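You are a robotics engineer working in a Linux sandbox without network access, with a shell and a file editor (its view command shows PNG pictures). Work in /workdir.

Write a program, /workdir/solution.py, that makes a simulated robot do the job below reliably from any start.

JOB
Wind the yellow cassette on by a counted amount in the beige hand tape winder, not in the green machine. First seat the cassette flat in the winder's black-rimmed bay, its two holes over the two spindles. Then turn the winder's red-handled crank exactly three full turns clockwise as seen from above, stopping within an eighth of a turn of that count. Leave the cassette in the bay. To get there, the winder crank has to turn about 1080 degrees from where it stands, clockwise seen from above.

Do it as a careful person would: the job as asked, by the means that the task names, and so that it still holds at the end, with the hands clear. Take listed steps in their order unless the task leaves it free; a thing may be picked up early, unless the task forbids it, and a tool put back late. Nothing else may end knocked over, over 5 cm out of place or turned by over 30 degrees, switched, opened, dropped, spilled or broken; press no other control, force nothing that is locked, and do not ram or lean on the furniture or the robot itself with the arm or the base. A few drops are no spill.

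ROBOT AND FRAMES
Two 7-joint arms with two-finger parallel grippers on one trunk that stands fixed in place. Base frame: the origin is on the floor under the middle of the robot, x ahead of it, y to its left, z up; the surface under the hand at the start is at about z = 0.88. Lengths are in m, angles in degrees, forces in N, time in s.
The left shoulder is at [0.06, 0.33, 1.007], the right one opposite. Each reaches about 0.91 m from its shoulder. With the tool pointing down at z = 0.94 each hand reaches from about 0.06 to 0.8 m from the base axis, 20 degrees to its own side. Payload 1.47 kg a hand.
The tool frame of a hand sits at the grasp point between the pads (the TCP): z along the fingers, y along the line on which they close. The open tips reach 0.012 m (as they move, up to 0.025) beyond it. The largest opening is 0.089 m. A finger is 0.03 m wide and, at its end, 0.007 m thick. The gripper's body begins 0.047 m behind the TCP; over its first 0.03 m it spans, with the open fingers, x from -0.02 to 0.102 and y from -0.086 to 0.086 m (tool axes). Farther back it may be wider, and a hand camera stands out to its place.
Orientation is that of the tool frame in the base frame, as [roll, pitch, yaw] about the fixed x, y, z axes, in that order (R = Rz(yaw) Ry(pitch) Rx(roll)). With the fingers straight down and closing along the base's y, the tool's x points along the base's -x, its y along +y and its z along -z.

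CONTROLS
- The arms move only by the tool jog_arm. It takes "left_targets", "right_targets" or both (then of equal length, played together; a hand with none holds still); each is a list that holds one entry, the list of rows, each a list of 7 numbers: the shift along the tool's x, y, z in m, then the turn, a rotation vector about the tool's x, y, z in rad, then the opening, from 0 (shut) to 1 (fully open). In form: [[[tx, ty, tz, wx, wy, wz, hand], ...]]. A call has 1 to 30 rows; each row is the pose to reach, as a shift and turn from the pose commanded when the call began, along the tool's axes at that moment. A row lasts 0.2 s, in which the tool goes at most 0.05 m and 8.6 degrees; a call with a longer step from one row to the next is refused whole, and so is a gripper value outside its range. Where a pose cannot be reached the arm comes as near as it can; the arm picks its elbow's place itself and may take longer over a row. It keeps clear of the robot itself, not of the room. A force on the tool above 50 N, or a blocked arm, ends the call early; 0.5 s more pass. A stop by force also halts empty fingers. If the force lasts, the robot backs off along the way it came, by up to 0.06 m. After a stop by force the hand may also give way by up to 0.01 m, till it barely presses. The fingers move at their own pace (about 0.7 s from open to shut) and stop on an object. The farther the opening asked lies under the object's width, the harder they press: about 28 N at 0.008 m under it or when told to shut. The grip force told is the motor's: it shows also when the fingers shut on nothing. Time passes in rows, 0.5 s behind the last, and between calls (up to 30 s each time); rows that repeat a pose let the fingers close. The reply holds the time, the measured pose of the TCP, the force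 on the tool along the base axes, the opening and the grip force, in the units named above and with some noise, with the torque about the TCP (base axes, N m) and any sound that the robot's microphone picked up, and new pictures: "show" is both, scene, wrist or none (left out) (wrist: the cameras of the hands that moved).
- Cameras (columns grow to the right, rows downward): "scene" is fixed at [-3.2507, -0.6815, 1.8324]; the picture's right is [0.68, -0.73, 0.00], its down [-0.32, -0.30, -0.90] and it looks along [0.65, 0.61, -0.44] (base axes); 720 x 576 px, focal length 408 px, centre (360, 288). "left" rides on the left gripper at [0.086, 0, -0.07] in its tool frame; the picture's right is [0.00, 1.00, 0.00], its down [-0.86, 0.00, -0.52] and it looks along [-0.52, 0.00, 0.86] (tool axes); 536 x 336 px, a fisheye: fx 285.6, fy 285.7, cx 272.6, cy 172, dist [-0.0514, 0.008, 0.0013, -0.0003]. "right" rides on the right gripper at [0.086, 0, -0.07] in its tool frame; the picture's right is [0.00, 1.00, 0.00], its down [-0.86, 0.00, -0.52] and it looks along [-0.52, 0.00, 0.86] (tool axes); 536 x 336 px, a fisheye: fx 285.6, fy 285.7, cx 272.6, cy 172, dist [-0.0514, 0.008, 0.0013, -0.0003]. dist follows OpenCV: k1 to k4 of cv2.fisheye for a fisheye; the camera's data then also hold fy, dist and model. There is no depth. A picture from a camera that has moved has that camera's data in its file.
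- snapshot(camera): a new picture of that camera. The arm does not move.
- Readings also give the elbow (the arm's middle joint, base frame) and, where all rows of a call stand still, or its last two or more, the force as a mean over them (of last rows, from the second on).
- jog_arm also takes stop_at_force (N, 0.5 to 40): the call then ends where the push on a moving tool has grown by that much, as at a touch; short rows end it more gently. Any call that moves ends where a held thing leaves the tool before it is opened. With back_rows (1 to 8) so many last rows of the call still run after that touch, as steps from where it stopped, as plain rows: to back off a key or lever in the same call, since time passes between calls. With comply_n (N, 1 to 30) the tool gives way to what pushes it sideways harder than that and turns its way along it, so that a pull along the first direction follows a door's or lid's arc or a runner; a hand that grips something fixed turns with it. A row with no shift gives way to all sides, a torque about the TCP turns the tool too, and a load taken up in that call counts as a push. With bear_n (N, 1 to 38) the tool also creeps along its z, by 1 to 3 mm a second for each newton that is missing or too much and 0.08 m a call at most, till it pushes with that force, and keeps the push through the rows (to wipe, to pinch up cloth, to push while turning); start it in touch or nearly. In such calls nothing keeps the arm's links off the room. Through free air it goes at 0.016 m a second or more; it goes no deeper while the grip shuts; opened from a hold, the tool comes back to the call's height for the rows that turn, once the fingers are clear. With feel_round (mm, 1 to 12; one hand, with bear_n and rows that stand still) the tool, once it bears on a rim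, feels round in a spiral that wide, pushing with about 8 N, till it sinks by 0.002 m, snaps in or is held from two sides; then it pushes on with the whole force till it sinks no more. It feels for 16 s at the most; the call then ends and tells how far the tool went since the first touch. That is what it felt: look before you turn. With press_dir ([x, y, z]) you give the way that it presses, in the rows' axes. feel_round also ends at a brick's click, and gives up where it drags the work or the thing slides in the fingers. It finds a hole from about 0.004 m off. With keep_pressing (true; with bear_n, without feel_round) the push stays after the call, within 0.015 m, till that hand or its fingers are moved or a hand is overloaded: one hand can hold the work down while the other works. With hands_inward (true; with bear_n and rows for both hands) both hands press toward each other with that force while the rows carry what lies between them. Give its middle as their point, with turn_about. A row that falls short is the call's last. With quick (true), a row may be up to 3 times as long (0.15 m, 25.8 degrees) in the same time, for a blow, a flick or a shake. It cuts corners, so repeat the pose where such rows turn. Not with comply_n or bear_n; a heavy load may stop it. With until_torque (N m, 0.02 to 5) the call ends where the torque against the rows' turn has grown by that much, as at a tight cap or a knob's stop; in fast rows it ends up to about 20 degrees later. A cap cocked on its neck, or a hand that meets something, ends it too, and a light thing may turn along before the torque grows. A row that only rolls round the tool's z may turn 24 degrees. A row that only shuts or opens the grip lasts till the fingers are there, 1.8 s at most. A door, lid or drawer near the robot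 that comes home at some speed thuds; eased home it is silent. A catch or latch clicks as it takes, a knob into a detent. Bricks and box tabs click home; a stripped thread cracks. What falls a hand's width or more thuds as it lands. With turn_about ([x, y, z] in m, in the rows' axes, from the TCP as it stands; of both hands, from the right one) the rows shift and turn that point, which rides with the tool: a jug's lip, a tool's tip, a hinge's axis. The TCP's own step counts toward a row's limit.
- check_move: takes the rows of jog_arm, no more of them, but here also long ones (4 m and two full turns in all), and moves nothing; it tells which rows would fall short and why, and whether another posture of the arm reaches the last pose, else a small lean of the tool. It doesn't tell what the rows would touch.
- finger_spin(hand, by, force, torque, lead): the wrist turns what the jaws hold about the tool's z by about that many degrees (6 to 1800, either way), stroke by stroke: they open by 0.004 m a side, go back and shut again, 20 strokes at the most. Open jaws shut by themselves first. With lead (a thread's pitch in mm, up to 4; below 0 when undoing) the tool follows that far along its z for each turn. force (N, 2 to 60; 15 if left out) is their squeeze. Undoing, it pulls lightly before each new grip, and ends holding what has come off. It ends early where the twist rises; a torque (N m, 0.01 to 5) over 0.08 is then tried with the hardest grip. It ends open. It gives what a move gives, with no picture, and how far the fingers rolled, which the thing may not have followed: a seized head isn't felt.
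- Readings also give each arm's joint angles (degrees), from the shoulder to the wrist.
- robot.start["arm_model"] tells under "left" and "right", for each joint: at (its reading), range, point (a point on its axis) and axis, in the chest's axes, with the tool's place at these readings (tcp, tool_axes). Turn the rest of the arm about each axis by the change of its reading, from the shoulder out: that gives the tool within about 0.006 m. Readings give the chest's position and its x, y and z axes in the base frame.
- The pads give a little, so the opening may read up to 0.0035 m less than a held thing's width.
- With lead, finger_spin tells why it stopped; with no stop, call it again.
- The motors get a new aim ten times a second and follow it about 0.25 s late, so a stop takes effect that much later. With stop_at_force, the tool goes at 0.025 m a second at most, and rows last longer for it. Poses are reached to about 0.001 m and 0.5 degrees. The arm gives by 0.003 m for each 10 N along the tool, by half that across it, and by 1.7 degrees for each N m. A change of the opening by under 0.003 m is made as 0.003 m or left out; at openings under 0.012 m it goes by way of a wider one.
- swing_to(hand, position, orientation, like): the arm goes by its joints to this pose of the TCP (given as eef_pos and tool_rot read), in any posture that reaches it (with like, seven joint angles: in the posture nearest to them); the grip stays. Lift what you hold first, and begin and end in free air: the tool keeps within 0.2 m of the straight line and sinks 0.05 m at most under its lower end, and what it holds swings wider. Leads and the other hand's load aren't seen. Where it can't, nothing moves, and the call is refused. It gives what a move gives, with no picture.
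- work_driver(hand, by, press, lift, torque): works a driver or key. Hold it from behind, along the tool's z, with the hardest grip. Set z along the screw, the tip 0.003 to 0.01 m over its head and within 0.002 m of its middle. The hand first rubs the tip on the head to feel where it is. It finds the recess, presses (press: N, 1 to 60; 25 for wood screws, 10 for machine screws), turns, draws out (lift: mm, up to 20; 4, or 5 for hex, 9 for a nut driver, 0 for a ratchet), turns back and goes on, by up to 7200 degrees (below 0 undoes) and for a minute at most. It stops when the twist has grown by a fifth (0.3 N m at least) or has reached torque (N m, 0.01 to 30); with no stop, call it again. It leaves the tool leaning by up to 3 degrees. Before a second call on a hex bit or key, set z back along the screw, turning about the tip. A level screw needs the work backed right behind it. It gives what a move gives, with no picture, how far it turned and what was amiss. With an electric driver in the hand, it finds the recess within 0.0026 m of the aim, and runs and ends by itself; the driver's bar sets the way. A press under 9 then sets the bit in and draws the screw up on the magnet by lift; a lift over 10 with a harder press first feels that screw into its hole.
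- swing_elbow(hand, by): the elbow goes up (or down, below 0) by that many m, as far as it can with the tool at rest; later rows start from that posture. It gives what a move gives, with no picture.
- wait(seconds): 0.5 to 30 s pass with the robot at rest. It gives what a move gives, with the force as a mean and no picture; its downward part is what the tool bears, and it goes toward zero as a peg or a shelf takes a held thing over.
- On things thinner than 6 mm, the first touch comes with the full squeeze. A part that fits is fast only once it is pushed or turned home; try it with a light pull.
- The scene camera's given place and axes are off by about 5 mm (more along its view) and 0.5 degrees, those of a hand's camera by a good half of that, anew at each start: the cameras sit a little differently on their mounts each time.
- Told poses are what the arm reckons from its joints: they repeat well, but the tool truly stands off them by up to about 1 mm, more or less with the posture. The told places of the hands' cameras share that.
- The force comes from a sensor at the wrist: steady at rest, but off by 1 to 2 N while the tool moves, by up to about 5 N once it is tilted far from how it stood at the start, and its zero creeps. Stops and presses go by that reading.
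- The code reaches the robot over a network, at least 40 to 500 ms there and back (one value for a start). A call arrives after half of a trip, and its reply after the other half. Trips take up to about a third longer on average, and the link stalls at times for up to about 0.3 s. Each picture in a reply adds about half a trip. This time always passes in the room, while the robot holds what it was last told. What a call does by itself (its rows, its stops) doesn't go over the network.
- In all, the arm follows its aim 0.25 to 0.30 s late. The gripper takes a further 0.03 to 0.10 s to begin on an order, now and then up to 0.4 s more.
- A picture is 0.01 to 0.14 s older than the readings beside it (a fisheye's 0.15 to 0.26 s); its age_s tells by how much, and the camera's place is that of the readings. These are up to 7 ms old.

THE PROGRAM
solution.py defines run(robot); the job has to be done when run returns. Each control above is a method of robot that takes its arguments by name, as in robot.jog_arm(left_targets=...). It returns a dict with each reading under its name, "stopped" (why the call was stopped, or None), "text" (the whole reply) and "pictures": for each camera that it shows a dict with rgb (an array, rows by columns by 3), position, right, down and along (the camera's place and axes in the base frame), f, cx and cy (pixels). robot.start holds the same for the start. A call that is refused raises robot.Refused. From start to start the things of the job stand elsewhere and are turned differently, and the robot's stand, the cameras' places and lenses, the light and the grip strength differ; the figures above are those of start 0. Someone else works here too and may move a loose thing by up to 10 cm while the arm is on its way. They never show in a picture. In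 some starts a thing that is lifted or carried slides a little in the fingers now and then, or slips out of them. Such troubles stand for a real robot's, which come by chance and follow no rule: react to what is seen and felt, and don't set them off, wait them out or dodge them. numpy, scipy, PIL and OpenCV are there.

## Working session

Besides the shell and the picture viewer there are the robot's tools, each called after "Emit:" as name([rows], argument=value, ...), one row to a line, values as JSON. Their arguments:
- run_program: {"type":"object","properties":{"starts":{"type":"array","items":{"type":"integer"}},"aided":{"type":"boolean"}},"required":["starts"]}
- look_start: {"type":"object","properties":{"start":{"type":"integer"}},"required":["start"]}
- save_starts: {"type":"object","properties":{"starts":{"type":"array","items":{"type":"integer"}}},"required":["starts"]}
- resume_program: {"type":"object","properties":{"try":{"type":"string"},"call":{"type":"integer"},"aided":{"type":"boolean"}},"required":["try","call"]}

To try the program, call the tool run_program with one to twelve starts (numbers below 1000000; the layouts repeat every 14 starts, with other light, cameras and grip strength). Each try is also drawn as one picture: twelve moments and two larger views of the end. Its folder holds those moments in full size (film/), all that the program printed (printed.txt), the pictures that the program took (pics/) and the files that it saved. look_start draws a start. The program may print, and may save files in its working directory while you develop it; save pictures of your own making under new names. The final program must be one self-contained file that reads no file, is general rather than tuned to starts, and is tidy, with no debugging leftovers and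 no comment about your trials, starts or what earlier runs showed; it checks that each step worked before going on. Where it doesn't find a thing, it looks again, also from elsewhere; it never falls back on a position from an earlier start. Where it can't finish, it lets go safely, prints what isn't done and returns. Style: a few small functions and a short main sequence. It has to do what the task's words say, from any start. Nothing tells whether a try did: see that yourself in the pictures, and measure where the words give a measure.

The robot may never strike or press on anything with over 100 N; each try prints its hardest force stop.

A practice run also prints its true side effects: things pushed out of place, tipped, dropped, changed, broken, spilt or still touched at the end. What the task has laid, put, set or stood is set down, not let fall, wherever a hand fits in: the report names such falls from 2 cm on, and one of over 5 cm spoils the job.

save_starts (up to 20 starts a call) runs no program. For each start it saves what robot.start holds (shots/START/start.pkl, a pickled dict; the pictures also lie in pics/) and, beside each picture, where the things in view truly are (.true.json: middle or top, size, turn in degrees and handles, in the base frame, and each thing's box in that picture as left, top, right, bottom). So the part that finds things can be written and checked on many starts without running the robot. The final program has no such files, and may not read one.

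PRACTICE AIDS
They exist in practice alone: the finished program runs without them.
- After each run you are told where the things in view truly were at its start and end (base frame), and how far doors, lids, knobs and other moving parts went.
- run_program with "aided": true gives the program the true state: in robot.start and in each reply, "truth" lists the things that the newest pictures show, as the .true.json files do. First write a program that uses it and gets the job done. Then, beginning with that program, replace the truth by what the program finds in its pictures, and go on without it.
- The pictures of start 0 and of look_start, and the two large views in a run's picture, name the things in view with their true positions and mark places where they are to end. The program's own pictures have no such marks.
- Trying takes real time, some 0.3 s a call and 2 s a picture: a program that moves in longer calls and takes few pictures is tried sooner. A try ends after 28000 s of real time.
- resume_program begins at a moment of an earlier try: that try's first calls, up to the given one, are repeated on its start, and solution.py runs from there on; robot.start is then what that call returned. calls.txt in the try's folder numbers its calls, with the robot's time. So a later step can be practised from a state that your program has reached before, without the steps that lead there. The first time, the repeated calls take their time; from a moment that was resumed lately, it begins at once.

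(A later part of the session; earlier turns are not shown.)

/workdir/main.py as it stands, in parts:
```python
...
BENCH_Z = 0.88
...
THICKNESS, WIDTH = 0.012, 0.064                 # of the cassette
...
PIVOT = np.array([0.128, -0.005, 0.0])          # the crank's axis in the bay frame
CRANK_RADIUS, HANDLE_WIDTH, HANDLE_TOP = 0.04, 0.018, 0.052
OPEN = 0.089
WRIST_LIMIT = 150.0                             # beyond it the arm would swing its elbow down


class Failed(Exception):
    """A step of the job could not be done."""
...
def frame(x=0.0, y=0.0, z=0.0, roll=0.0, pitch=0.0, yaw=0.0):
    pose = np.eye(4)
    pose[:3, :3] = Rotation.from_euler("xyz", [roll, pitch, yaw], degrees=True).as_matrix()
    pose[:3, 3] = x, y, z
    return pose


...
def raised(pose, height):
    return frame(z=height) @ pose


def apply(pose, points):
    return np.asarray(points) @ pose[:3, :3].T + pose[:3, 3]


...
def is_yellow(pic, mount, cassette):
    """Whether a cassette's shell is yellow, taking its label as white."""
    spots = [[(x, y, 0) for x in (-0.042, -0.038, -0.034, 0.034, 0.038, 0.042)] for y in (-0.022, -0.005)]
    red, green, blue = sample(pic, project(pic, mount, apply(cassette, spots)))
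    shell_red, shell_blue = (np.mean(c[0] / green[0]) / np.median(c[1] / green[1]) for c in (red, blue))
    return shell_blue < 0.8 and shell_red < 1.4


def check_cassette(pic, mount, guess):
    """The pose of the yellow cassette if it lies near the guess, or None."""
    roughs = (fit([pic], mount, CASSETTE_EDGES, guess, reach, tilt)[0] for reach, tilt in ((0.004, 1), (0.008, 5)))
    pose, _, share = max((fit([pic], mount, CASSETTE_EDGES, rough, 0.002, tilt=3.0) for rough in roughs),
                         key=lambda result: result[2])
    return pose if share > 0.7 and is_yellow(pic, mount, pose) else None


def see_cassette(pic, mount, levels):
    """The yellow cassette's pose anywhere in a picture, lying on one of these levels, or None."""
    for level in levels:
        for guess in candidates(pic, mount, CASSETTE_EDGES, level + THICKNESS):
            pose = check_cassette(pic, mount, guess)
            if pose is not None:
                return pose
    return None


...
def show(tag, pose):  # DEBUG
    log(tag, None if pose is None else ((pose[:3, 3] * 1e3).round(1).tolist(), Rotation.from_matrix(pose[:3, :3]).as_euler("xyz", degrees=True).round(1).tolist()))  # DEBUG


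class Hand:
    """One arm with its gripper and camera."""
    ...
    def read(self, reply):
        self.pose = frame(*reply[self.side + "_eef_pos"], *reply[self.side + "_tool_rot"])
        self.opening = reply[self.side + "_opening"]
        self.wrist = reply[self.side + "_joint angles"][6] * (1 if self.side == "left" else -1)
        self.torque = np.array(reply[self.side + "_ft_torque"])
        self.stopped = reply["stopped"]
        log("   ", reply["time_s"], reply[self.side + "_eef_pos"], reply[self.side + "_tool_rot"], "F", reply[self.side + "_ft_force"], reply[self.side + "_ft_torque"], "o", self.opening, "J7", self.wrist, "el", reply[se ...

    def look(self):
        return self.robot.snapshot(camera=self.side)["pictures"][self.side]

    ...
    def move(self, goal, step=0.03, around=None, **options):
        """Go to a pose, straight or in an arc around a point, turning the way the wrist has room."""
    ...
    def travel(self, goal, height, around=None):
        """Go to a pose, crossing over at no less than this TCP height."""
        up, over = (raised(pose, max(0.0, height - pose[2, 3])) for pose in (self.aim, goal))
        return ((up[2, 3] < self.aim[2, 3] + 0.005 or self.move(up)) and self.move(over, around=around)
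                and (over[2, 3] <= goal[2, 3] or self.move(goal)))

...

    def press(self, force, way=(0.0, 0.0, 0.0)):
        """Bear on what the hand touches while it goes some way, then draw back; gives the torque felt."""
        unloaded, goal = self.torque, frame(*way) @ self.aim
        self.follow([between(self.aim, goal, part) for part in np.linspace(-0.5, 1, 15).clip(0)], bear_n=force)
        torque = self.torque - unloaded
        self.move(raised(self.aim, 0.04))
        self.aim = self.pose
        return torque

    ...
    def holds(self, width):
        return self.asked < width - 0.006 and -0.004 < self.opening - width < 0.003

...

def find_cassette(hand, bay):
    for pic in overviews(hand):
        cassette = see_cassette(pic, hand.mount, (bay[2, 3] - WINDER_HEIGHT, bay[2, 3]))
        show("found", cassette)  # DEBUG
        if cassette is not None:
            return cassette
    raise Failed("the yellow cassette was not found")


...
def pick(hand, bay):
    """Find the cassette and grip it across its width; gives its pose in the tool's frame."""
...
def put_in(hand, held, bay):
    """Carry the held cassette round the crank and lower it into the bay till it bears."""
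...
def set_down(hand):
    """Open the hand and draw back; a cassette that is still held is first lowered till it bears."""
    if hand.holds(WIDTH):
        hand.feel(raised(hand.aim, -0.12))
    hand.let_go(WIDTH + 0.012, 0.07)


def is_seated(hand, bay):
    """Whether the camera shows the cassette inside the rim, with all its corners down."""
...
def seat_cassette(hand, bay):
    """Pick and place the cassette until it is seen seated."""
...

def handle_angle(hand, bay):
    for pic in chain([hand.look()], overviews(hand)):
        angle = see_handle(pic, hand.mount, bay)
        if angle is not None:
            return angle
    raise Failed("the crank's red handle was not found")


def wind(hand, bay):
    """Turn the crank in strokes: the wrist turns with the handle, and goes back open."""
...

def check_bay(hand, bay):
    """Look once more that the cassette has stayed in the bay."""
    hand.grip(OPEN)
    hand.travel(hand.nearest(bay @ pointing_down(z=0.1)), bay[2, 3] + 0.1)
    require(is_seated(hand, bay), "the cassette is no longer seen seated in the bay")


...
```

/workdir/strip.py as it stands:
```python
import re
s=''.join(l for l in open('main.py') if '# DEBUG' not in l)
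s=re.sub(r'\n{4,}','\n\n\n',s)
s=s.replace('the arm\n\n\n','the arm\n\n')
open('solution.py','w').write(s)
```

View /workdir/m_gl.png

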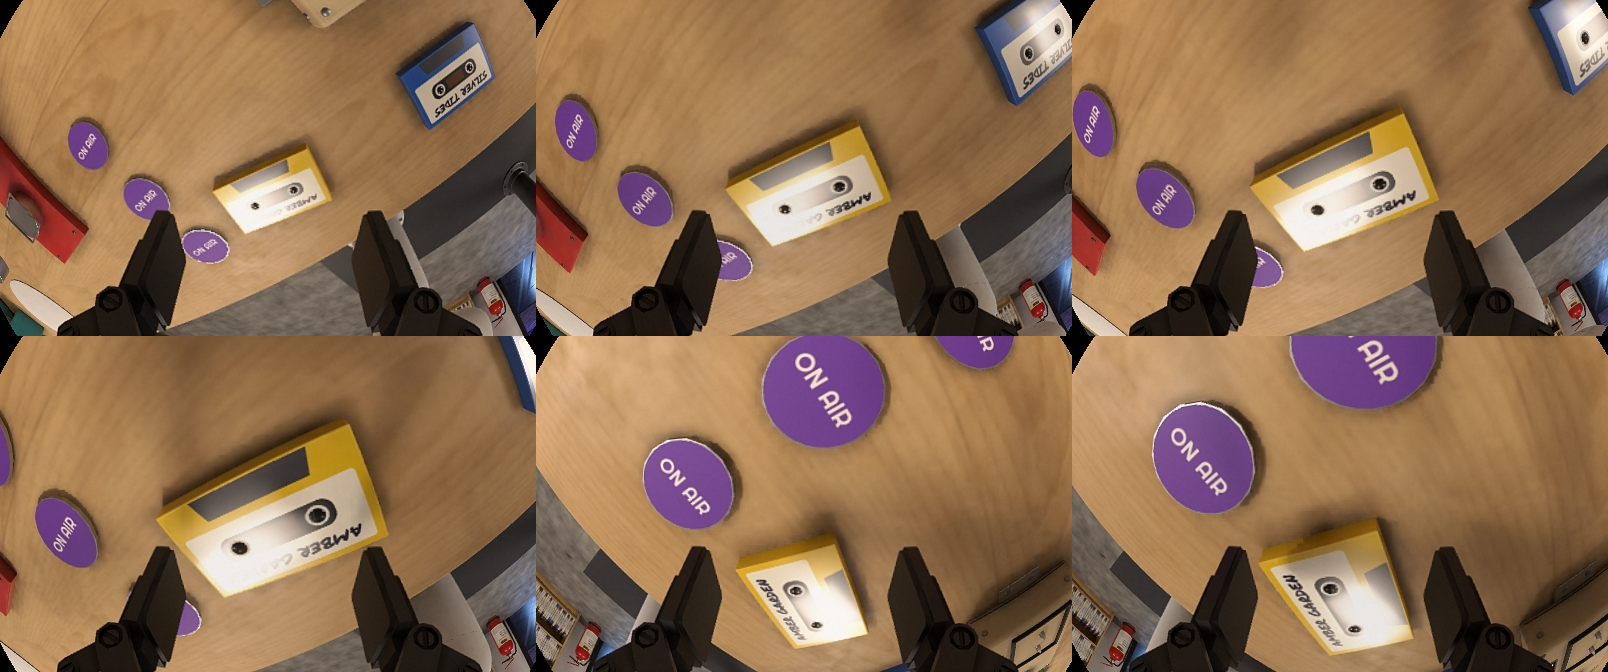

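```bash
cd /workdir && cp main.py main_v1.py && python3 - <<'E'
s=open('main.py').read()
def rep(a,b):
    global s
    assert s.count(a)==1,(a,s.count(a))
    s=s.replace(a,b)
i=s.index('def check_cassette'); j=s.index('def see_cassette'); print(s[i:j])
i=s.index('def find_cassette'); j=s.index('def handle_angle'); print(s[i:j])
print(s[s.index('def check_bay'):])
E
```

```text
def check_cassette(pic, mount, guess):
    """The pose of the yellow cassette if it lies near the guess, or None."""
    roughs = (fit([pic], mount, CASSETTE_EDGES, guess, reach, tilt)[0] for reach, tilt in ((0.004, 1), (0.008, 5)))
    pose, _, share = max((fit([pic], mount, CASSETTE_EDGES, rough, 0.002, tilt=3.0) for rough in roughs),
                         key=lambda result: result[2])
    return pose if share > 0.7 and is_yellow(pic, mount, pose) else None



def find_cassette(hand, bay):
    for pic in overviews(hand):
        cassette = see_cassette(pic, hand.mount, (bay[2, 3] - WINDER_HEIGHT, bay[2, 3]))
        show("found", cassette)  # DEBUG
        if cassette is not None:
            return cassette
    raise Failed("the yellow cassette was not found")


def choose_grasp(hand, cassette, bay, shift):
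    """The way round to grip that suits the wrist at both ends and keeps the camera off the crank."""
    def cost(grasp):
        pick_wrist, bay_wrist = hand.wrist_at(cassette @ grasp), hand.wrist_at(bay @ grasp)
        camera = apply(inv(bay) @ cassette @ grasp, [0.07, 0, 0])
        return (abs(pick_wrist - bay_wrist) + 100 * max(0, abs(pick_wrist) - WRIST_LIMIT, abs(bay_wrist) - WRIST_LIMIT)
                + 1e4 * max(0, 0.12 - norm((camera - PIVOT)[:2])))

    return min((pointing_down(shift, 0, tip_reach(WIDTH) - GRIP_DEPTH, yaw) for yaw in (0, 180)), key=cost)


def make_room(hand, cassette, distance):
    """After a touch: feel which side is blocked, and drag the cassette away from it by its top."""
    away = np.cross(hand.press(8.0), [0, 0, 1])
    top = pointing_down(*cassette[:3, 3] + [0, 0, tip_reach(0)], heading(hand.aim[:3, 0]))
    hand.grip(0.0)
    if hand.move(raised(top, hand.aim[2, 3] - top[2, 3])) and hand.feel(raised(top, -0.01), step=0.002):
        hand.press(5.0, distance * away / (norm(away) + 0.01))


def reach_down(hand, cassette, grasp, bay):
    """Lower the open hand to the grasp or to a touch, looking on the way; gives the cassette's pose, or None."""
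    hand.grip(WIDTH + 0.012)
    if not hand.travel(cassette @ raised(grasp, 0.09), bay[2, 3] + 0.09):
        return None
    for height, step in ((0.018, 0.005), (0.0, 0.001)):
        cassette = check_cassette(hand.look(), hand.mount, cassette)
        show("close", cassette)  # DEBUG
        if cassette is None or hand.feel(cassette @ raised(grasp, height), step):
            break
    return cassette


def pick(hand, bay):
    """Find the cassette and grip it across its width; gives its pose in the tool's frame."""
    shift, shifts = 0.0, cycle((0.0, 0.025, -0.025))
    for _ in range(12):
        cassette = find_cassette(hand, bay)
        grasp = choose_grasp(hand, cassette, bay, shift)
        cassette = reach_down(hand, cassette, grasp, bay)
        if cassette is None:
            continue
        short = gap(hand.pose, cassette @ grasp)[0]
        if hand.stopped and short > 0.002:
            make_room(hand, cassette, min(0.012 + 0.75 * short, 0.036))
            shift = next(shifts)
            continue
        hand.grip(WIDTH - 0.009)
        if hand.holds(WIDTH):
            return inv(grasp)
        set_down(hand)
    raise Failed("the cassette could not be picked up")


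def in_hand(hand, held):
    """The held cassette's pose in the tool's frame, as the camera now shows it."""
    cassette = check_cassette(hand.look(), hand.mount, hand.pose @ held)
    show("held", None if cassette is None else inv(hand.pose) @ cassette)  # DEBUG
    return held if cassette is None else inv(hand.pose) @ cassette


def put_in(hand, held, bay):
    """Carry the held cassette round the crank and lower it into the bay till it bears."""
    seat = raised(bay, THICKNESS)
    above = raised(seat @ inv(held), 0.025)
    if not hand.travel(above, above[2, 3], around=apply(bay, PIVOT)):
        return
    for dx, dy in 0.0012 * np.array([(0, 0), (0, 1), (0, -1), (1, 0), (-1, 0)]):
        if not hand.holds(WIDTH):
            return
        held = in_hand(hand, held)
        goal = seat @ frame(dx, dy) @ inv(held)
        hand.move(raised(goal, 0.015))
        hand.feel(raised(goal, -0.003))
        show("down", inv(seat) @ hand.pose @ held)  # DEBUG
        if (hand.pose @ held)[2, 3] < seat[2, 3] + 0.004:
            return
        hand.move(raised(goal, 0.02))


def set_down(hand):
    """Open the hand and draw back; a cassette that is still held is first lowered till it bears."""
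    if hand.holds(WIDTH):
        hand.feel(raised(hand.aim, -0.12))
    hand.let_go(WIDTH + 0.012, 0.07)


def is_seated(hand, bay):
    """Whether the camera shows the cassette inside the rim, with all its corners down."""
    seat = raised(bay, THICKNESS)
    cassette = check_cassette(hand.look(), hand.mount, seat)
    show("seated?", None if cassette is None else inv(seat) @ cassette)  # DEBUG
    if cassette is None:
        return False
    corners = np.c_[box(-0.05, 0.05, -WIDTH / 2, WIDTH / 2), np.zeros(4)]
    return bool(np.all(np.abs(apply(inv(seat) @ cassette, corners) - corners) < [0.007, 0.007, 0.003]))


def seat_cassette(hand, bay):
    """Pick and place the cassette until it is seen seated."""
    for _ in range(8):
        put_in(hand, pick(hand, bay), bay)
        set_down(hand)
        if is_seated(hand, bay):
            return
    raise Failed("the cassette is not seated in the bay")



def check_bay(hand, bay):
    """Look once more that the cassette has stayed in the bay."""
    hand.grip(OPEN)
    hand.travel(hand.nearest(bay @ pointing_down(z=0.1)), bay[2, 3] + 0.1)
    require(is_seated(hand, bay), "the cassette is no longer seen seated in the bay")


def run(robot):
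    hand = Hand(robot, "left")
    try:
        park(Hand(robot, "right"))
        bay = measure_bay(hand, find_bay(hand, [robot.start["pictures"][side] for side in ("left", "right")]))
        seat_cassette(hand, bay)
        wind(hand, bay)
        check_bay(hand, bay)
        print("Done: the cassette is seated and wound on by three turns.")
    except (Failed, robot.Refused) as error:
        print("Not done:", error)
    set_down(hand)
```

```bash
cd /workdir && python3 - <<'E'
s=open('main.py').read()
def rep(a,b):
    global s
    assert s.count(a)==1,(a,s.count(a))
    s=s.replace(a,b)
rep('''OPEN = 0.089
''','''OPEN = 0.089
SEEN, CLEAR = 0.7, 0.9                          # shares of the cassette's edges that a picture must show
''')
rep('''def check_cassette(pic, mount, guess):
    """The pose of the yellow cassette if it lies near the guess, or None."""
''','''def match_cassette(pic, mount, guess):
    """A cassette's pose near the guess, and the share of its edges that show: none unless it is yellow."""
''')
rep('''    return pose if share > 0.7 and is_yellow(pic, mount, pose) else None
''','''    return pose, share * is_yellow(pic, mount, pose)
''')
rep('''            pose = check_cassette(pic, mount, guess)
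            if pose is not None:
''','''            pose, share = match_cassette(pic, mount, guess)
            if share > SEEN:
''')
rep('''    def press(self, force,''','''    def look_from_side(self, offset):
        """A picture from beside the hand's place, to which the hand then returns."""
        here, view = self.aim, self.aim @ frame(y=offset)
        view[2, 3] = BENCH_Z + 0.15
        self.travel(view, view[2, 3])
        pic = self.look()
        self.travel(here, view[2, 3])
        return pic

    def press(self, force,''')
rep('''def choose_grasp(''','''def look_closely(hand, guess):
    """The cassette's pose near the guess, or None; as glare can hide it, the hand may look from the sides."""
    pose, share = match_cassette(hand.look(), hand.mount, guess)
    show(f"  front {share:.2f}", pose)  # DEBUG
    for offset in (0.06, -0.06):
        if share < CLEAR:
            other = match_cassette(hand.look_from_side(offset), hand.mount, guess)
            show(f"  side {other[1]:.2f}", other[0])  # DEBUG
            pose, share = max((pose, share), other, key=lambda match: match[1])
    return pose if share > SEEN else None


def choose_grasp(''')
rep('''        cassette = check_cassette(hand.look(), hand.mount, cassette)
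''','''        cassette = look_closely(hand, cassette)
''')
rep('''    cassette = check_cassette(hand.look(), hand.mount, hand.pose @ held)
    show("held", None if cassette is None else inv(hand.pose) @ cassette)  # DEBUG
    return held if cassette is None else inv(hand.pose) @ cassette
''','''    cassette, share = match_cassette(hand.look(), hand.mount, hand.pose @ held)
    show(f"held {share:.2f}", inv(hand.pose) @ cassette)  # DEBUG
    return inv(hand.pose) @ cassette if share > SEEN else held
''')
rep('''    cassette = check_cassette(hand.look(), hand.mount, seat)
''','''    cassette = look_closely(hand, seat)
''')
rep('''    """Carry the held cassette round the crank and lower it into the bay till it bears."""
''','''    """Carry the held cassette round the crank and lower it into the bay; False if it is lost on the way."""
''')
rep('''around=apply(bay, PIVOT)):
        return
''','''around=apply(bay, PIVOT)):
        return False
''')
rep('''        if not hand.holds(WIDTH):
            return
''','''        if not hand.holds(WIDTH):
            break
''')
rep('''seat[2, 3] + 0.004:
            return
        hand.move(raised(goal, 0.02))
''','''seat[2, 3] + 0.004:
            break
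        hand.move(raised(goal, 0.02))
    return True
''')
rep('''    for _ in range(8):
        put_in(hand, pick(hand, bay), bay)
        set_down(hand)
        if is_seated(hand, bay):
            return
    raise Failed("the cassette is not seated in the bay")
''','''    for _ in range(20):
        arrived = put_in(hand, pick(hand, bay), bay)
        set_down(hand)
        if arrived and is_seated(hand, bay):
            return
    raise Failed("the cassette would not go into the bay")
''')
rep('''    hand = Hand(robot, "left")
    try:
''','''    hand = Hand(robot, "left")
    to_do = "seating the cassette and turning the crank"
    try:
''')
rep('''        seat_cassette(hand, bay)
        wind(hand, bay)
        check_bay(hand, bay)
''','''        seat_cassette(hand, bay)
        to_do = "turning the crank three times"
        wind(hand, bay)
        to_do = "leaving the cassette in the bay"
        check_bay(hand, bay)
''')
rep('''        print("Not done:", error)
''','''        print(f"Not done: {to_do}; {error}.")
''')
assert 'check_cassette' not in s
open('main.py','w').write(s)
E
diff main_v1.py main.py; cp main.py solution.py; sed -i 's/^SEEN, CLEAR = 0.7, 0.9 /SEEN, CLEAR = 0.7, 1.1 /' solution.py; grep -n "^SEEN" solution.py; python3 -c "import solution"
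```

```text
22a23
> SEEN, CLEAR = 0.7, 0.9                          # shares of the cassette's edges that a picture must show
241,242c242,243
< def check_cassette(pic, mount, guess):
<     """The pose of the yellow cassette if it lies near the guess, or None."""
---
> def match_cassette(pic, mount, guess):
>     """A cassette's pose near the guess, and the share of its edges that show: none unless it is yellow."""
246c247
<     return pose if share > 0.7 and is_yellow(pic, mount, pose) else None
---
>     return pose, share * is_yellow(pic, mount, pose)
253,254c254,255
<             pose = check_cassette(pic, mount, guess)
<             if pose is not None:
---
>             pose, share = match_cassette(pic, mount, guess)
>             if share > SEEN:
354a356,364
>     def look_from_side(self, offset):
>         """A picture from beside the hand's place, to which the hand then returns."""
>         here, view = self.aim, self.aim @ frame(y=offset)
>         view[2, 3] = BENCH_Z + 0.15
>         self.travel(view, view[2, 3])
>         pic = self.look()
>         self.travel(here, view[2, 3])
>         return pic
> 
434a445,456
> def look_closely(hand, guess):
>     """The cassette's pose near the guess, or None; as glare can hide it, the hand may look from the sides."""
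>     pose, share = match_cassette(hand.look(), hand.mount, guess)
>     show(f"  front {share:.2f}", pose)  # DEBUG
>     for offset in (0.06, -0.06):
>         if share < CLEAR:
>             other = match_cassette(hand.look_from_side(offset), hand.mount, guess)
>             show(f"  side {other[1]:.2f}", other[0])  # DEBUG
>             pose, share = max((pose, share), other, key=lambda match: match[1])
>     return pose if share > SEEN else None
> 
> 
461c483
<         cassette = check_cassette(hand.look(), hand.mount, cassette)
---
>         cassette = look_closely(hand, cassette)
491,493c513,515
<     cassette = check_cassette(hand.look(), hand.mount, hand.pose @ held)
<     show("held", None if cassette is None else inv(hand.pose) @ cassette)  # DEBUG
<     return held if cassette is None else inv(hand.pose) @ cassette
---
>     cassette, share = match_cassette(hand.look(), hand.mount, hand.pose @ held)
>     show(f"held {share:.2f}", inv(hand.pose) @ cassette)  # DEBUG
>     return inv(hand.pose) @ cassette if share > SEEN else held
497c519
<     """Carry the held cassette round the crank and lower it into the bay till it bears."""
---
>     """Carry the held cassette round the crank and lower it into the bay; False if it is lost on the way."""
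501c523
<         return
---
>         return False
504c526
<             return
---
>             break
511c533
<             return
---
>             break
512a535
>     return True
525c548
<     cassette = check_cassette(hand.look(), hand.mount, seat)
---
>     cassette = look_closely(hand, seat)
535,536c558,559
<     for _ in range(8):
<         put_in(hand, pick(hand, bay), bay)
---
>     for _ in range(20):
>         arrived = put_in(hand, pick(hand, bay), bay)
538c561
<         if is_seated(hand, bay):
---
>         if arrived and is_seated(hand, bay):
540c563
<     raise Failed("the cassette is not seated in the bay")
---
>     raise Failed("the cassette would not go into the bay")
586a610
>     to_do = "seating the cassette and turning the crank"
590a615
>         to_do = "turning the crank three times"
591a617
>         to_do = "leaving the cassette in the bay"
595c621
<         print("Not done:", error)
---
>         print(f"Not done: {to_do}; {error}.")
23:SEEN, CLEAR = 0.7, 1.1                          # shares of the cassette's edges that a picture must show
```

Emit:
run_program(starts=[144,141,142])

```text
start 144: the program ran to its end; ended at 336 s after 176 calls; force stops 0; side effects: none; picture: runs/032_start144/film.png
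truly, at the start (base frame, m): cassette middle [0.381, 0.327, 0.886], turned 82.0 degrees; winder bay top [0.48, 0.16, 0.92], turned -90.0 degrees; winder crank middle [0.475, 0.005, 0.945], turned to 0.0 degrees (shut 0.0, open 360.0); polisher lid middle [0.457, -0.29, 0.94], turned to -0.0 degrees (shut 0.0, open 100.0); polisher drive hub middle [0.47, -0.29, 0.927], turned to 0.0 degrees (shut 0.0, open 360.0); cassette middle [0.3, 0.145, 0.886], turned 90.0 degrees; badge blank middle [0.3, 0.47, 0.882], turned -90.0 degrees; polisher crank middle [0.47, -0.464, 0.95], turned to 0.0 degrees (shut 0.0, open 360.0); badge blank middle [0.39, 0.47, 0.882], turned -90.0 degrees; badge blank middle [0.48, 0.47, 0.882], turned -90.0 degrees
truly, at the end (base frame, m): cassette middle [0.48, 0.161, 0.926], turned -90.0 degrees; winder bay top [0.48, 0.16, 0.92], turned -90.0 degrees; winder crank middle [0.476, 0.005, 0.945], turned to 1078.0 degrees (shut 0.0, open 360.0); cassette middle [0.3, 0.145, 0.886], turned 90.0 degrees; polisher crank middle [0.47, -0.464, 0.95], turned to 0.0 degrees (shut 0.0, open 360.0); polisher lid middle [0.457, -0.29, 0.94], turned to -0.0 degrees (shut 0.0, open 100.0); polisher drive hub middle [0.47, -0.29, 0.927], turned to 0.0 degrees (shut 0.0, open 360.0); badge blank middle [0.48, 0.47, 0.882], turned -90.0 degrees; badge blank middle [0.39, 0.47, 0.882], turned -90.0 degrees; badge blank middle [0.3, 0.47, 0.882], turned -90.0 degrees
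truly, parts that move: winder crank turns from 0 (shut) to 360 (open) degrees: 0 at the start, -1.4 to 1078 on the way, 1078 at the end; polisher lid turns from 0 (shut) to 100 (open) degrees: -0 at the start, -0 to -0 on the way, -0 at the end; polisher drive hub turns from 0 (shut) to 360 (open) degrees: 0 at the start, 0 to 0 on the way, 0 at the end; polisher crank turns from 0 (shut) to 360 (open) degrees: 0 at the start, 0 to 0 on the way, 0 at the end; winder spindle turns from 0 (shut) to 360 (open) degrees: 0 at the start, 0 to 0 on the way, 0 at the end; badge press ram slides from 0 (shut) to 78 (open) mm: -0 at the start, -0 to -0 on the way, -0 at the end; badge press lever turns from 0 (shut) to 60 (open) degrees: -0 at the start, -0 to -0 on the way, -0 at the end
Done: the cassette is seated and wound on by three turns.

start 141: the program ran to its end; ended at 248 s after 139 calls; force stops 0; side effects: none; picture: runs/032_start141/film.png
truly, at the start (base frame, m): cassette middle [0.225, -0.074, 0.886], turned -177.0 degrees; winder bay top [0.48, 0.16, 0.92], turned -90.0 degrees; drive duplicator middle [-2.801, 0.554, 0.891], turned -106.0 degrees; winder crank middle [0.475, 0.005, 0.945], turned to 0.0 degrees (shut 0.0, open 360.0); polisher lid middle [0.457, -0.29, 0.94], turned to -0.0 degrees (shut 0.0, open 100.0); polisher drive hub middle [0.47, -0.29, 0.927], turned to 0.0 degrees (shut 0.0, open 360.0); cassette middle [0.3, -0.219, 0.886], turned 90.0 degrees; polisher crank middle [0.47, -0.464, 0.95], turned to 0.0 degrees (shut 0.0, open 360.0)
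truly, at the end (base frame, m): cassette middle [0.481, 0.161, 0.926], turned -90.0 degrees; winder bay top [0.48, 0.16, 0.92], turned -90.0 degrees; drive duplicator middle [-2.801, 0.554, 0.891], turned -106.0 degrees; winder crank middle [0.476, 0.005, 0.945], turned to 1078.8 degrees (shut 0.0, open 360.0); polisher crank middle [0.47, -0.464, 0.95], turned to 0.0 degrees (shut 0.0, open 360.0); polisher lid middle [0.457, -0.29, 0.94], turned to -0.0 degrees (shut 0.0, open 100.0); polisher drive hub middle [0.47, -0.29, 0.927], turned to 0.0 degrees (shut 0.0, open 360.0); badge blank middle [0.48, 0.47, 0.882], turned -90.0 degrees; badge blank middle [0.39, 0.47, 0.882], turned -90.0 degrees; cassette middle [0.3, -0.219, 0.886], turned 90.0 degrees
truly, parts that move: winder crank turns from 0 (shut) to 360 (open) degrees: 0 at the start, -0.6 to 1078.8 on the way, 1078.8 at the end; polisher lid turns from 0 (shut) to 100 (open) degrees: -0 at the start, -0 to -0 on the way, -0 at the end; polisher drive hub turns from 0 (shut) to 360 (open) degrees: 0 at the start, 0 to 0 on the way, 0 at the end; polisher crank turns from 0 (shut) to 360 (open) degrees: 0 at the start, 0 to 0 on the way, 0 at the end; winder spindle turns from 0 (shut) to 360 (open) degrees: 0 at the start, 0 to 0 on the way, 0 at the end
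Done: the cassette is seated and wound on by three turns.

start 142: the program ran to its end; ended at 343 s after 196 calls; force stops 0; side effects: none; picture: runs/032_start142/film.png
truly, at the start (base frame, m): cassette middle [0.468, 0.312, 0.886], turned 158.0 degrees; winder bay top [0.53, 0.16, 0.92], turned -90.0 degrees; winder crank middle [0.525, 0.005, 0.945], turned to 0.0 degrees (shut 0.0, open 360.0); cassette middle [0.35, 0.097, 0.886], turned 90.0 degrees; polisher lid middle [0.507, -0.29, 0.94], turned to -0.0 degrees (shut 0.0, open 100.0); polisher drive hub middle [0.52, -0.29, 0.927], turned to 0.0 degrees (shut 0.0, open 360.0); badge blank middle [0.35, 0.47, 0.882], turned -90.0 degrees; badge blank middle [0.44, 0.47, 0.882], turned -90.0 degrees; badge blank middle [0.53, 0.47, 0.882], turned -90.0 degrees
truly, at the end (base frame, m): cassette middle [0.53, 0.159, 0.926], turned -90.0 degrees; winder bay top [0.53, 0.16, 0.92], turned -90.0 degrees; winder crank middle [0.526, 0.005, 0.945], turned to 1078.4 degrees (shut 0.0, open 360.0); cassette middle [0.35, 0.097, 0.886], turned 90.0 degrees; polisher crank middle [0.52, -0.464, 0.95], turned to 0.0 degrees (shut 0.0, open 360.0); badge blank middle [0.53, 0.47, 0.882], turned -90.0 degrees; polisher lid middle [0.507, -0.29, 0.94], turned to -0.0 degrees (shut 0.0, open 100.0); badge blank middle [0.44, 0.47, 0.882], turned -90.0 degrees; polisher drive hub middle [0.52, -0.29, 0.927], turned to 0.0 degrees (shut 0.0, open 360.0); badge blank middle [0.35, 0.47, 0.882], turned -90.0 degrees
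truly, parts that move: winder crank turns from 0 (shut) to 360 (open) degrees: 0 at the start, -0.1 to 1078.4 on the way, 1078.4 at the end; polisher lid turns from 0 (shut) to 100 (open) degrees: -0 at the start, -0 to -0 on the way, -0 at the end; polisher drive hub turns from 0 (shut) to 360 (open) degrees: 0 at the start, 0 to 0 on the way, 0 at the end; polisher crank turns from 0 (shut) to 360 (open) degrees: 0 at the start, 0 to 0 on the way, 0 at the end; winder spindle turns from 0 (shut) to 360 (open) degrees: 0 at the start, -0.1 to 183.9 on the way, 183.9 at the end; badge press ram slides from 0 (shut) to 78 (open) mm: -0 at the start, -0 to -0 on the way, -0 at the end; badge press lever turns from 0 (shut) to 60 (open) degrees: -0 at the start, -0 to -0 on the way, -0 at the end
Done: the cassette is seated and wound on by three turns.
```

```bash
cd /workdir && for s in 144 141 142; do echo == $s; grep -v "^    " runs/032_start$s/log.txt | grep -v "^share\|^crank" | cut -c1-150; grep -c "held thing left" runs/032_start$s/log.txt; grep "stopped" runs/032_start$s/log.txt | cut -c1-220; done
```

```text
== 144
bay [0.4804 0.1607 0.9198] -90.31 err 0.0008 mount [0.0011 0.0012 0.0023] [-0.22  0.31  0.22]
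found None
found None
found None
found ([382.6, 324.2, 894.7], [-0.3, -1.5, 81.1])
  front 1.00 ([381.8, 328.0, 892.2], [-0.9, -0.1, 81.5])
  side 1.00 ([382.5, 328.1, 891.9], [-0.2, 0.2, 81.5])
  side 1.00 ([381.7, 327.9, 892.5], [-0.3, -0.2, 81.6])
close ([381.8, 328.0, 892.2], [-0.9, -0.1, 81.5])
  front 0.92 ([381.6, 327.9, 891.9], [-0.8, -0.1, 81.5])
  side 1.00 ([382.2, 328.1, 891.6], [-0.4, 0.1, 81.5])
  side 1.00 ([381.7, 328.0, 892.2], [-0.6, 0.4, 81.4])
close ([382.2, 328.1, 891.6], [-0.4, 0.1, 81.5])
found ([379.0, 325.7, 891.2], [-0.8, 0.8, 90.3])
  front 1.00 ([378.8, 326.0, 892.2], [-0.8, -0.1, 90.3])
  side 1.00 ([379.4, 326.1, 892.0], [-0.4, -0.2, 90.1])
  side 1.00 ([378.5, 325.8, 892.3], [-0.4, 0.4, 90.0])
close ([378.8, 326.0, 892.2], [-0.8, -0.1, 90.3])
  front 0.95 ([378.4, 326.0, 891.7], [-0.8, 0.0, 90.2])
  side 1.00 ([378.9, 326.1, 891.5], [-0.3, 0.0, 90.2])
  side 1.00 ([378.4, 325.8, 892.3], [-0.2, 0.1, 90.2])
close ([378.9, 326.1, 891.5], [-0.3, 0.0, 90.2])
held 0.87 ([-1.2, -0.5, 12.7], [179.7, -0.0, 0.2])
down ([-0.1, 0.1, 1.3], [0.1, -0.2, 0.1])
  front 0.99 ([480.7, 160.4, 932.4], [-0.8, -0.1, -90.2])
  side 1.00 ([479.9, 160.5, 932.2], [-0.2, 0.1, -90.2])
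  side 0.97 ([480.7, 161.0, 932.1], [-0.0, 0.3, -90.3])
seated? ([0.2, -0.6, 0.4], [-0.2, 0.1, 0.1])
  front 0.99 ([480.4, 160.5, 932.5], [-0.5, 0.0, -90.2])
  side 1.00 ([480.2, 160.5, 932.3], [-0.2, -0.0, -90.2])
  side 0.96 ([480.8, 160.8, 932.1], [0.0, 0.2, -90.2])
seated? ([0.1, -0.3, 0.5], [-0.2, -0.0, 0.1])
1
    27.2 [0.4647, 0.1604, 0.9444] [-179.9, -0.1, 89.8] F [0.2, 0.1, 0.3] [0.0, 0.04, 0.02] o 0.0 J7 113.0 el 1.303 stopped in row 11 (left hand): the force on the tool changed by as much as was asked; the  []
    109.9 [0.3824, 0.3284, 0.9695] [179.5, 0.0, 81.5] F [0.2, -0.2, -0.1] [0.02, 0.04, 0.0] o 0.0548 J7 84.4 el 1.2869 stopped in row 4 (left hand): the held thing left the tool; the commanded pose is now the  []
    174.7 [0.4799, 0.1596, 0.9458] [-179.6, -0.2, -90.0] F [0.4, 0.0, 0.1] [0.02, 0.06, 0.0] o 0.0641 J7 -67.7 el 1.3021 stopped in row 18 (left hand): the force on the tool changed by as much as was asked; the  []
    176.2 [0.4799, 0.1596, 0.9458] [-179.6, -0.2, -90.0] F [0.3, -0.2, 0.3] [0.05, 0.05, 0.0] o 0.0641 J7 -67.7 el 1.3021 stopped in row 4 (left hand): the force on the tool changed by as much as was asked; the c []
== 141
bay [0.4804 0.1601 0.9198] -90.24 err 0.0018 mount [ 0.0015 -0.      0.0086] [-0.44 -0.    0.02]
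found None
found ([224.7, -73.1, 891.4], [-0.2, -0.4, -177.5])
  front 1.00 ([225.0, -73.7, 892.5], [-0.4, -0.3, -177.5])
  side 1.00 ([224.8, -73.7, 892.1], [0.1, -0.0, -177.5])
  side 1.00 ([225.6, -73.9, 891.5], [-0.2, 0.0, -177.4])
close ([225.0, -73.7, 892.5], [-0.4, -0.3, -177.5])
  front 0.90 ([225.0, -73.4, 891.4], [-0.2, 0.0, -177.4])
  side 1.00 ([224.7, -73.4, 892.2], [0.1, -0.1, -177.6])
  side 1.00 ([225.3, -74.0, 891.8], [-0.1, 0.2, -177.5])
close ([224.7, -73.4, 892.2], [0.1, -0.1, -177.6])
held 0.84 ([0.1, 0.2, 13.6], [179.9, -0.1, 0.2])
down ([-0.6, 0.0, 0.0], [-0.0, 0.2, -0.0])
  front 0.99 ([480.4, 160.7, 932.1], [-0.6, -0.1, -90.2])
  side 1.00 ([480.0, 160.5, 931.7], [0.1, -0.1, -90.3])
  side 0.94 ([481.1, 160.9, 931.7], [0.7, 0.1, -90.4])
seated? ([-0.5, -0.4, -0.1], [0.1, -0.1, -0.1])
  front 0.99 ([480.6, 160.8, 932.0], [-0.1, -0.3, -90.2])
  side 1.00 ([479.9, 160.7, 931.8], [-0.0, -0.1, -90.4])
  side 0.95 ([481.1, 161.2, 931.6], [0.6, -0.0, -90.3])
seated? ([-0.6, -0.5, -0.0], [-0.0, -0.1, -0.1])
0
    25.9 [0.4648, 0.1601, 0.9444] [-179.9, -0.1, 89.8] F [-0.2, 0.2, 0.2] [-0.01, 0.01, -0.01] o 0.0 J7 112.0 el 1.3029 stopped in row 11 (left hand): the force on the tool changed by as much as was asked; the  []
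    101.1 [0.4806, 0.1607, 0.9454] [-179.9, 0.1, -90.1] F [-0.1, 0.0, 0.1] [0.0, 0.0, 0.0] o 0.0636 J7 -68.1 el 1.301 stopped in row 18 (left hand): the force on the tool changed by as much as was asked; the  []
    102.5 [0.4806, 0.1607, 0.9454] [-179.9, 0.1, -90.1] F [-0.1, 0.2, 0.3] [-0.03, 0.0, 0.0] o 0.0636 J7 -68.1 el 1.301 stopped in row 3 (left hand): the force on the tool changed by as much as was asked; the c []
== 142
bay [0.53   0.1596 0.9195] -90.37 err -0.0052 mount [-0.003  -0.0016  0.0046] [-0.12  0.18  0.12]
found None
found None
found ([470.5, 308.2, 899.7], [4.5, -1.7, 158.5])
  front 0.96 ([468.9, 311.8, 891.9], [0.3, 0.0, 157.9])
  side 0.92 ([469.3, 310.8, 894.8], [4.1, -2.6, 158.3])
  side 1.00 ([468.7, 312.1, 892.4], [0.0, -0.1, 157.8])
close ([468.7, 312.1, 892.4], [0.0, -0.1, 157.8])
  front 0.00 ([461.8, 318.4, 885.8], [-2.1, 4.4, 162.6])
  side 0.00 ([471.3, 306.1, 913.6], [-2.6, 5.0, 150.9])
  side 0.00 ([460.5, 309.4, 882.0], [-1.8, 0.1, 156.0])
close None
found ([433.5, 359.5, 890.0], [0.6, -1.3, 157.2])
  front 0.96 ([434.1, 359.0, 891.8], [0.1, -0.1, 157.0])
  side 1.00 ([434.1, 358.7, 891.6], [0.2, 0.1, 157.0])
  side 1.00 ([434.1, 359.3, 892.3], [0.2, -0.2, 156.9])
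close ([434.1, 358.7, 891.6], [0.2, 0.1, 157.0])
  front 0.84 ([433.9, 359.0, 891.3], [0.1, -0.0, 156.9])
  side 1.00 ([434.1, 358.6, 891.1], [-0.1, 0.1, 156.9])
  side 1.00 ([433.8, 359.4, 892.2], [0.5, -0.1, 157.0])
close ([434.1, 358.6, 891.1], [-0.1, 0.1, 156.9])
found ([515.1, 190.5, 940.8], [7.5, 3.9, -116.0])
  front 1.00 ([514.6, 190.1, 940.4], [7.9, 4.0, -116.0])
  side 1.00 ([515.2, 190.6, 940.2], [7.8, 3.8, -116.1])
  side 1.00 ([514.6, 190.3, 940.8], [8.0, 4.0, -115.9])
close ([514.6, 190.1, 940.4], [7.9, 4.0, -116.0])
  front 0.92 ([514.8, 190.5, 940.2], [7.3, 3.9, -116.1])
  side 0.98 ([515.3, 190.4, 940.2], [7.6, 3.8, -116.1])
  side 1.00 ([514.7, 190.4, 941.2], [7.9, 4.1, -115.8])
close ([514.7, 190.4, 941.2], [7.9, 4.1, -115.8])
held 0.93 ([0.0, -0.3, 13.9], [179.6, 0.2, -179.6])
down ([-0.1, 0.3, 0.3], [-0.0, 0.1, -0.1])
  front 1.00 ([529.7, 159.7, 932.1], [-0.0, 0.3, -90.5])
  side 1.00 ([530.2, 159.8, 931.6], [0.2, 0.3, -90.5])
  side 1.00 ([529.5, 159.4, 932.2], [0.2, 0.3, -90.4])
seated? ([-0.1, -0.3, 0.6], [-0.0, 0.3, -0.1])
  front 1.00 ([530.2, 157.8, 932.0], [-0.2, -0.3, -90.5])
  side 1.00 ([529.9, 158.3, 931.5], [-0.1, -0.1, -90.5])
  side 0.93 ([530.8, 158.4, 932.2], [0.3, -0.2, -90.4])
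seated? ([1.8, 0.2, 0.5], [-0.2, -0.3, -0.1])
1
    28.0 [0.514, 0.1596, 0.9441] [-179.9, -0.1, 89.6] F [-0.6, 0.0, 0.3] [0.01, -0.07, 0.01] o 0.0 J7 106.9 el 1.2951 stopped in row 17 (left hand): the force on the tool changed by as much as was asked; the  []
    139.6 [0.5262, 0.174, 0.969] [-179.9, -0.2, 77.2] F [-0.1, 0.2, -0.4] [-0.04, -0.03, -0.01] o 0.0528 J7 94.2 el 1.295 stopped in row 15 (left hand): the held thing left the tool; the commanded pose is now the []
    190.9 [0.5305, 0.1596, 0.9457] [179.6, -0.3, 89.9] F [-0.3, 0.4, 0.3] [-0.05, -0.08, 0.01] o 0.0637 J7 107.7 el 1.291 stopped in row 18 (left hand): the force on the tool changed by as much as was asked; the  []
    192.3 [0.5305, 0.1595, 0.9457] [179.7, -0.3, 89.9] F [-0.3, 0.2, 0.6] [-0.02, -0.06, 0.0] o 0.0637 J7 107.6 el 1.291 stopped in row 3 (left hand): the force on the tool changed by as much as was asked; the c []
```

```bash
cd /workdir && python3 - <<'E'
s=open('main.py').read()
a='lower it into the bay; False if it is lost on the way."""'
assert s.count(a)==1
s=s.replace(a,'lower it into the bay; False if it does not get there."""')
open('main.py','w').write(s)
E
python3 strip.py && cp solution.py final_v2.py && md5sum solution.py && wc -l solution.py && grep -n "DEBUG\|open(\|log(\|show(" solution.py; python3 -m pyflakes solution.py 2>&1 | head; awk 'length>120' solution.py; diff final_v1.py solution.py
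```

```text
a3a1e4729346f0a4c146b339e4fdcef2  solution.py
603 solution.py
197:    plan = np.log(sample(pic, project(pic, mount, grid)) + 15.0)
python3.13: No module named pyflakes
22a23
> SEEN, CLEAR = 0.7, 0.9                          # shares of the cassette's edges that a picture must show
240,241c241,242
< def check_cassette(pic, mount, guess):
<     """The pose of the yellow cassette if it lies near the guess, or None."""
---
> def match_cassette(pic, mount, guess):
>     """A cassette's pose near the guess, and the share of its edges that show: none unless it is yellow."""
245c246
<     return pose if share > 0.7 and is_yellow(pic, mount, pose) else None
---
>     return pose, share * is_yellow(pic, mount, pose)
252,253c253,254
<             pose = check_cassette(pic, mount, guess)
<             if pose is not None:
---
>             pose, share = match_cassette(pic, mount, guess)
>             if share > SEEN:
344a346,354
>     def look_from_side(self, offset):
>         """A picture from beside the hand's place, to which the hand then returns."""
>         here, view = self.aim, self.aim @ frame(y=offset)
>         view[2, 3] = BENCH_Z + 0.15
>         self.travel(view, view[2, 3])
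>         pic = self.look()
>         self.travel(here, view[2, 3])
>         return pic
> 
422a433,442
> def look_closely(hand, guess):
>     """The cassette's pose near the guess, or None; as glare can hide it, the hand may look from the sides."""
>     pose, share = match_cassette(hand.look(), hand.mount, guess)
>     for offset in (0.06, -0.06):
>         if share < CLEAR:
>             other = match_cassette(hand.look_from_side(offset), hand.mount, guess)
>             pose, share = max((pose, share), other, key=lambda match: match[1])
>     return pose if share > SEEN else None
> 
> 
449c469
<         cassette = check_cassette(hand.look(), hand.mount, cassette)
---
>         cassette = look_closely(hand, cassette)
478,479c498,499
<     cassette = check_cassette(hand.look(), hand.mount, hand.pose @ held)
<     return held if cassette is None else inv(hand.pose) @ cassette
---
>     cassette, share = match_cassette(hand.look(), hand.mount, hand.pose @ held)
>     return inv(hand.pose) @ cassette if share > SEEN else held
483c503
<     """Carry the held cassette round the crank and lower it into the bay till it bears."""
---
>     """Carry the held cassette round the crank and lower it into the bay; False if it does not get there."""
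487c507
<         return
---
>         return False
490c510
<             return
---
>             break
496c516
<             return
---
>             break
497a518
>     return True
510c531
<     cassette = check_cassette(hand.look(), hand.mount, seat)
---
>     cassette = look_closely(hand, seat)
519,520c540,541
<     for _ in range(8):
<         put_in(hand, pick(hand, bay), bay)
---
>     for _ in range(20):
>         arrived = put_in(hand, pick(hand, bay), bay)
522c543
<         if is_seated(hand, bay):
---
>         if arrived and is_seated(hand, bay):
524c545
<     raise Failed("the cassette is not seated in the bay")
---
>     raise Failed("the cassette would not go into the bay")
569a591
>     to_do = "seating the cassette and turning the crank"
573a596
>         to_do = "turning the crank three times"
574a598
>         to_do = "leaving the cassette in the bay"
578c602
<         print("Not done:", error)
---
>         print(f"Not done: {to_do}; {error}.")
```

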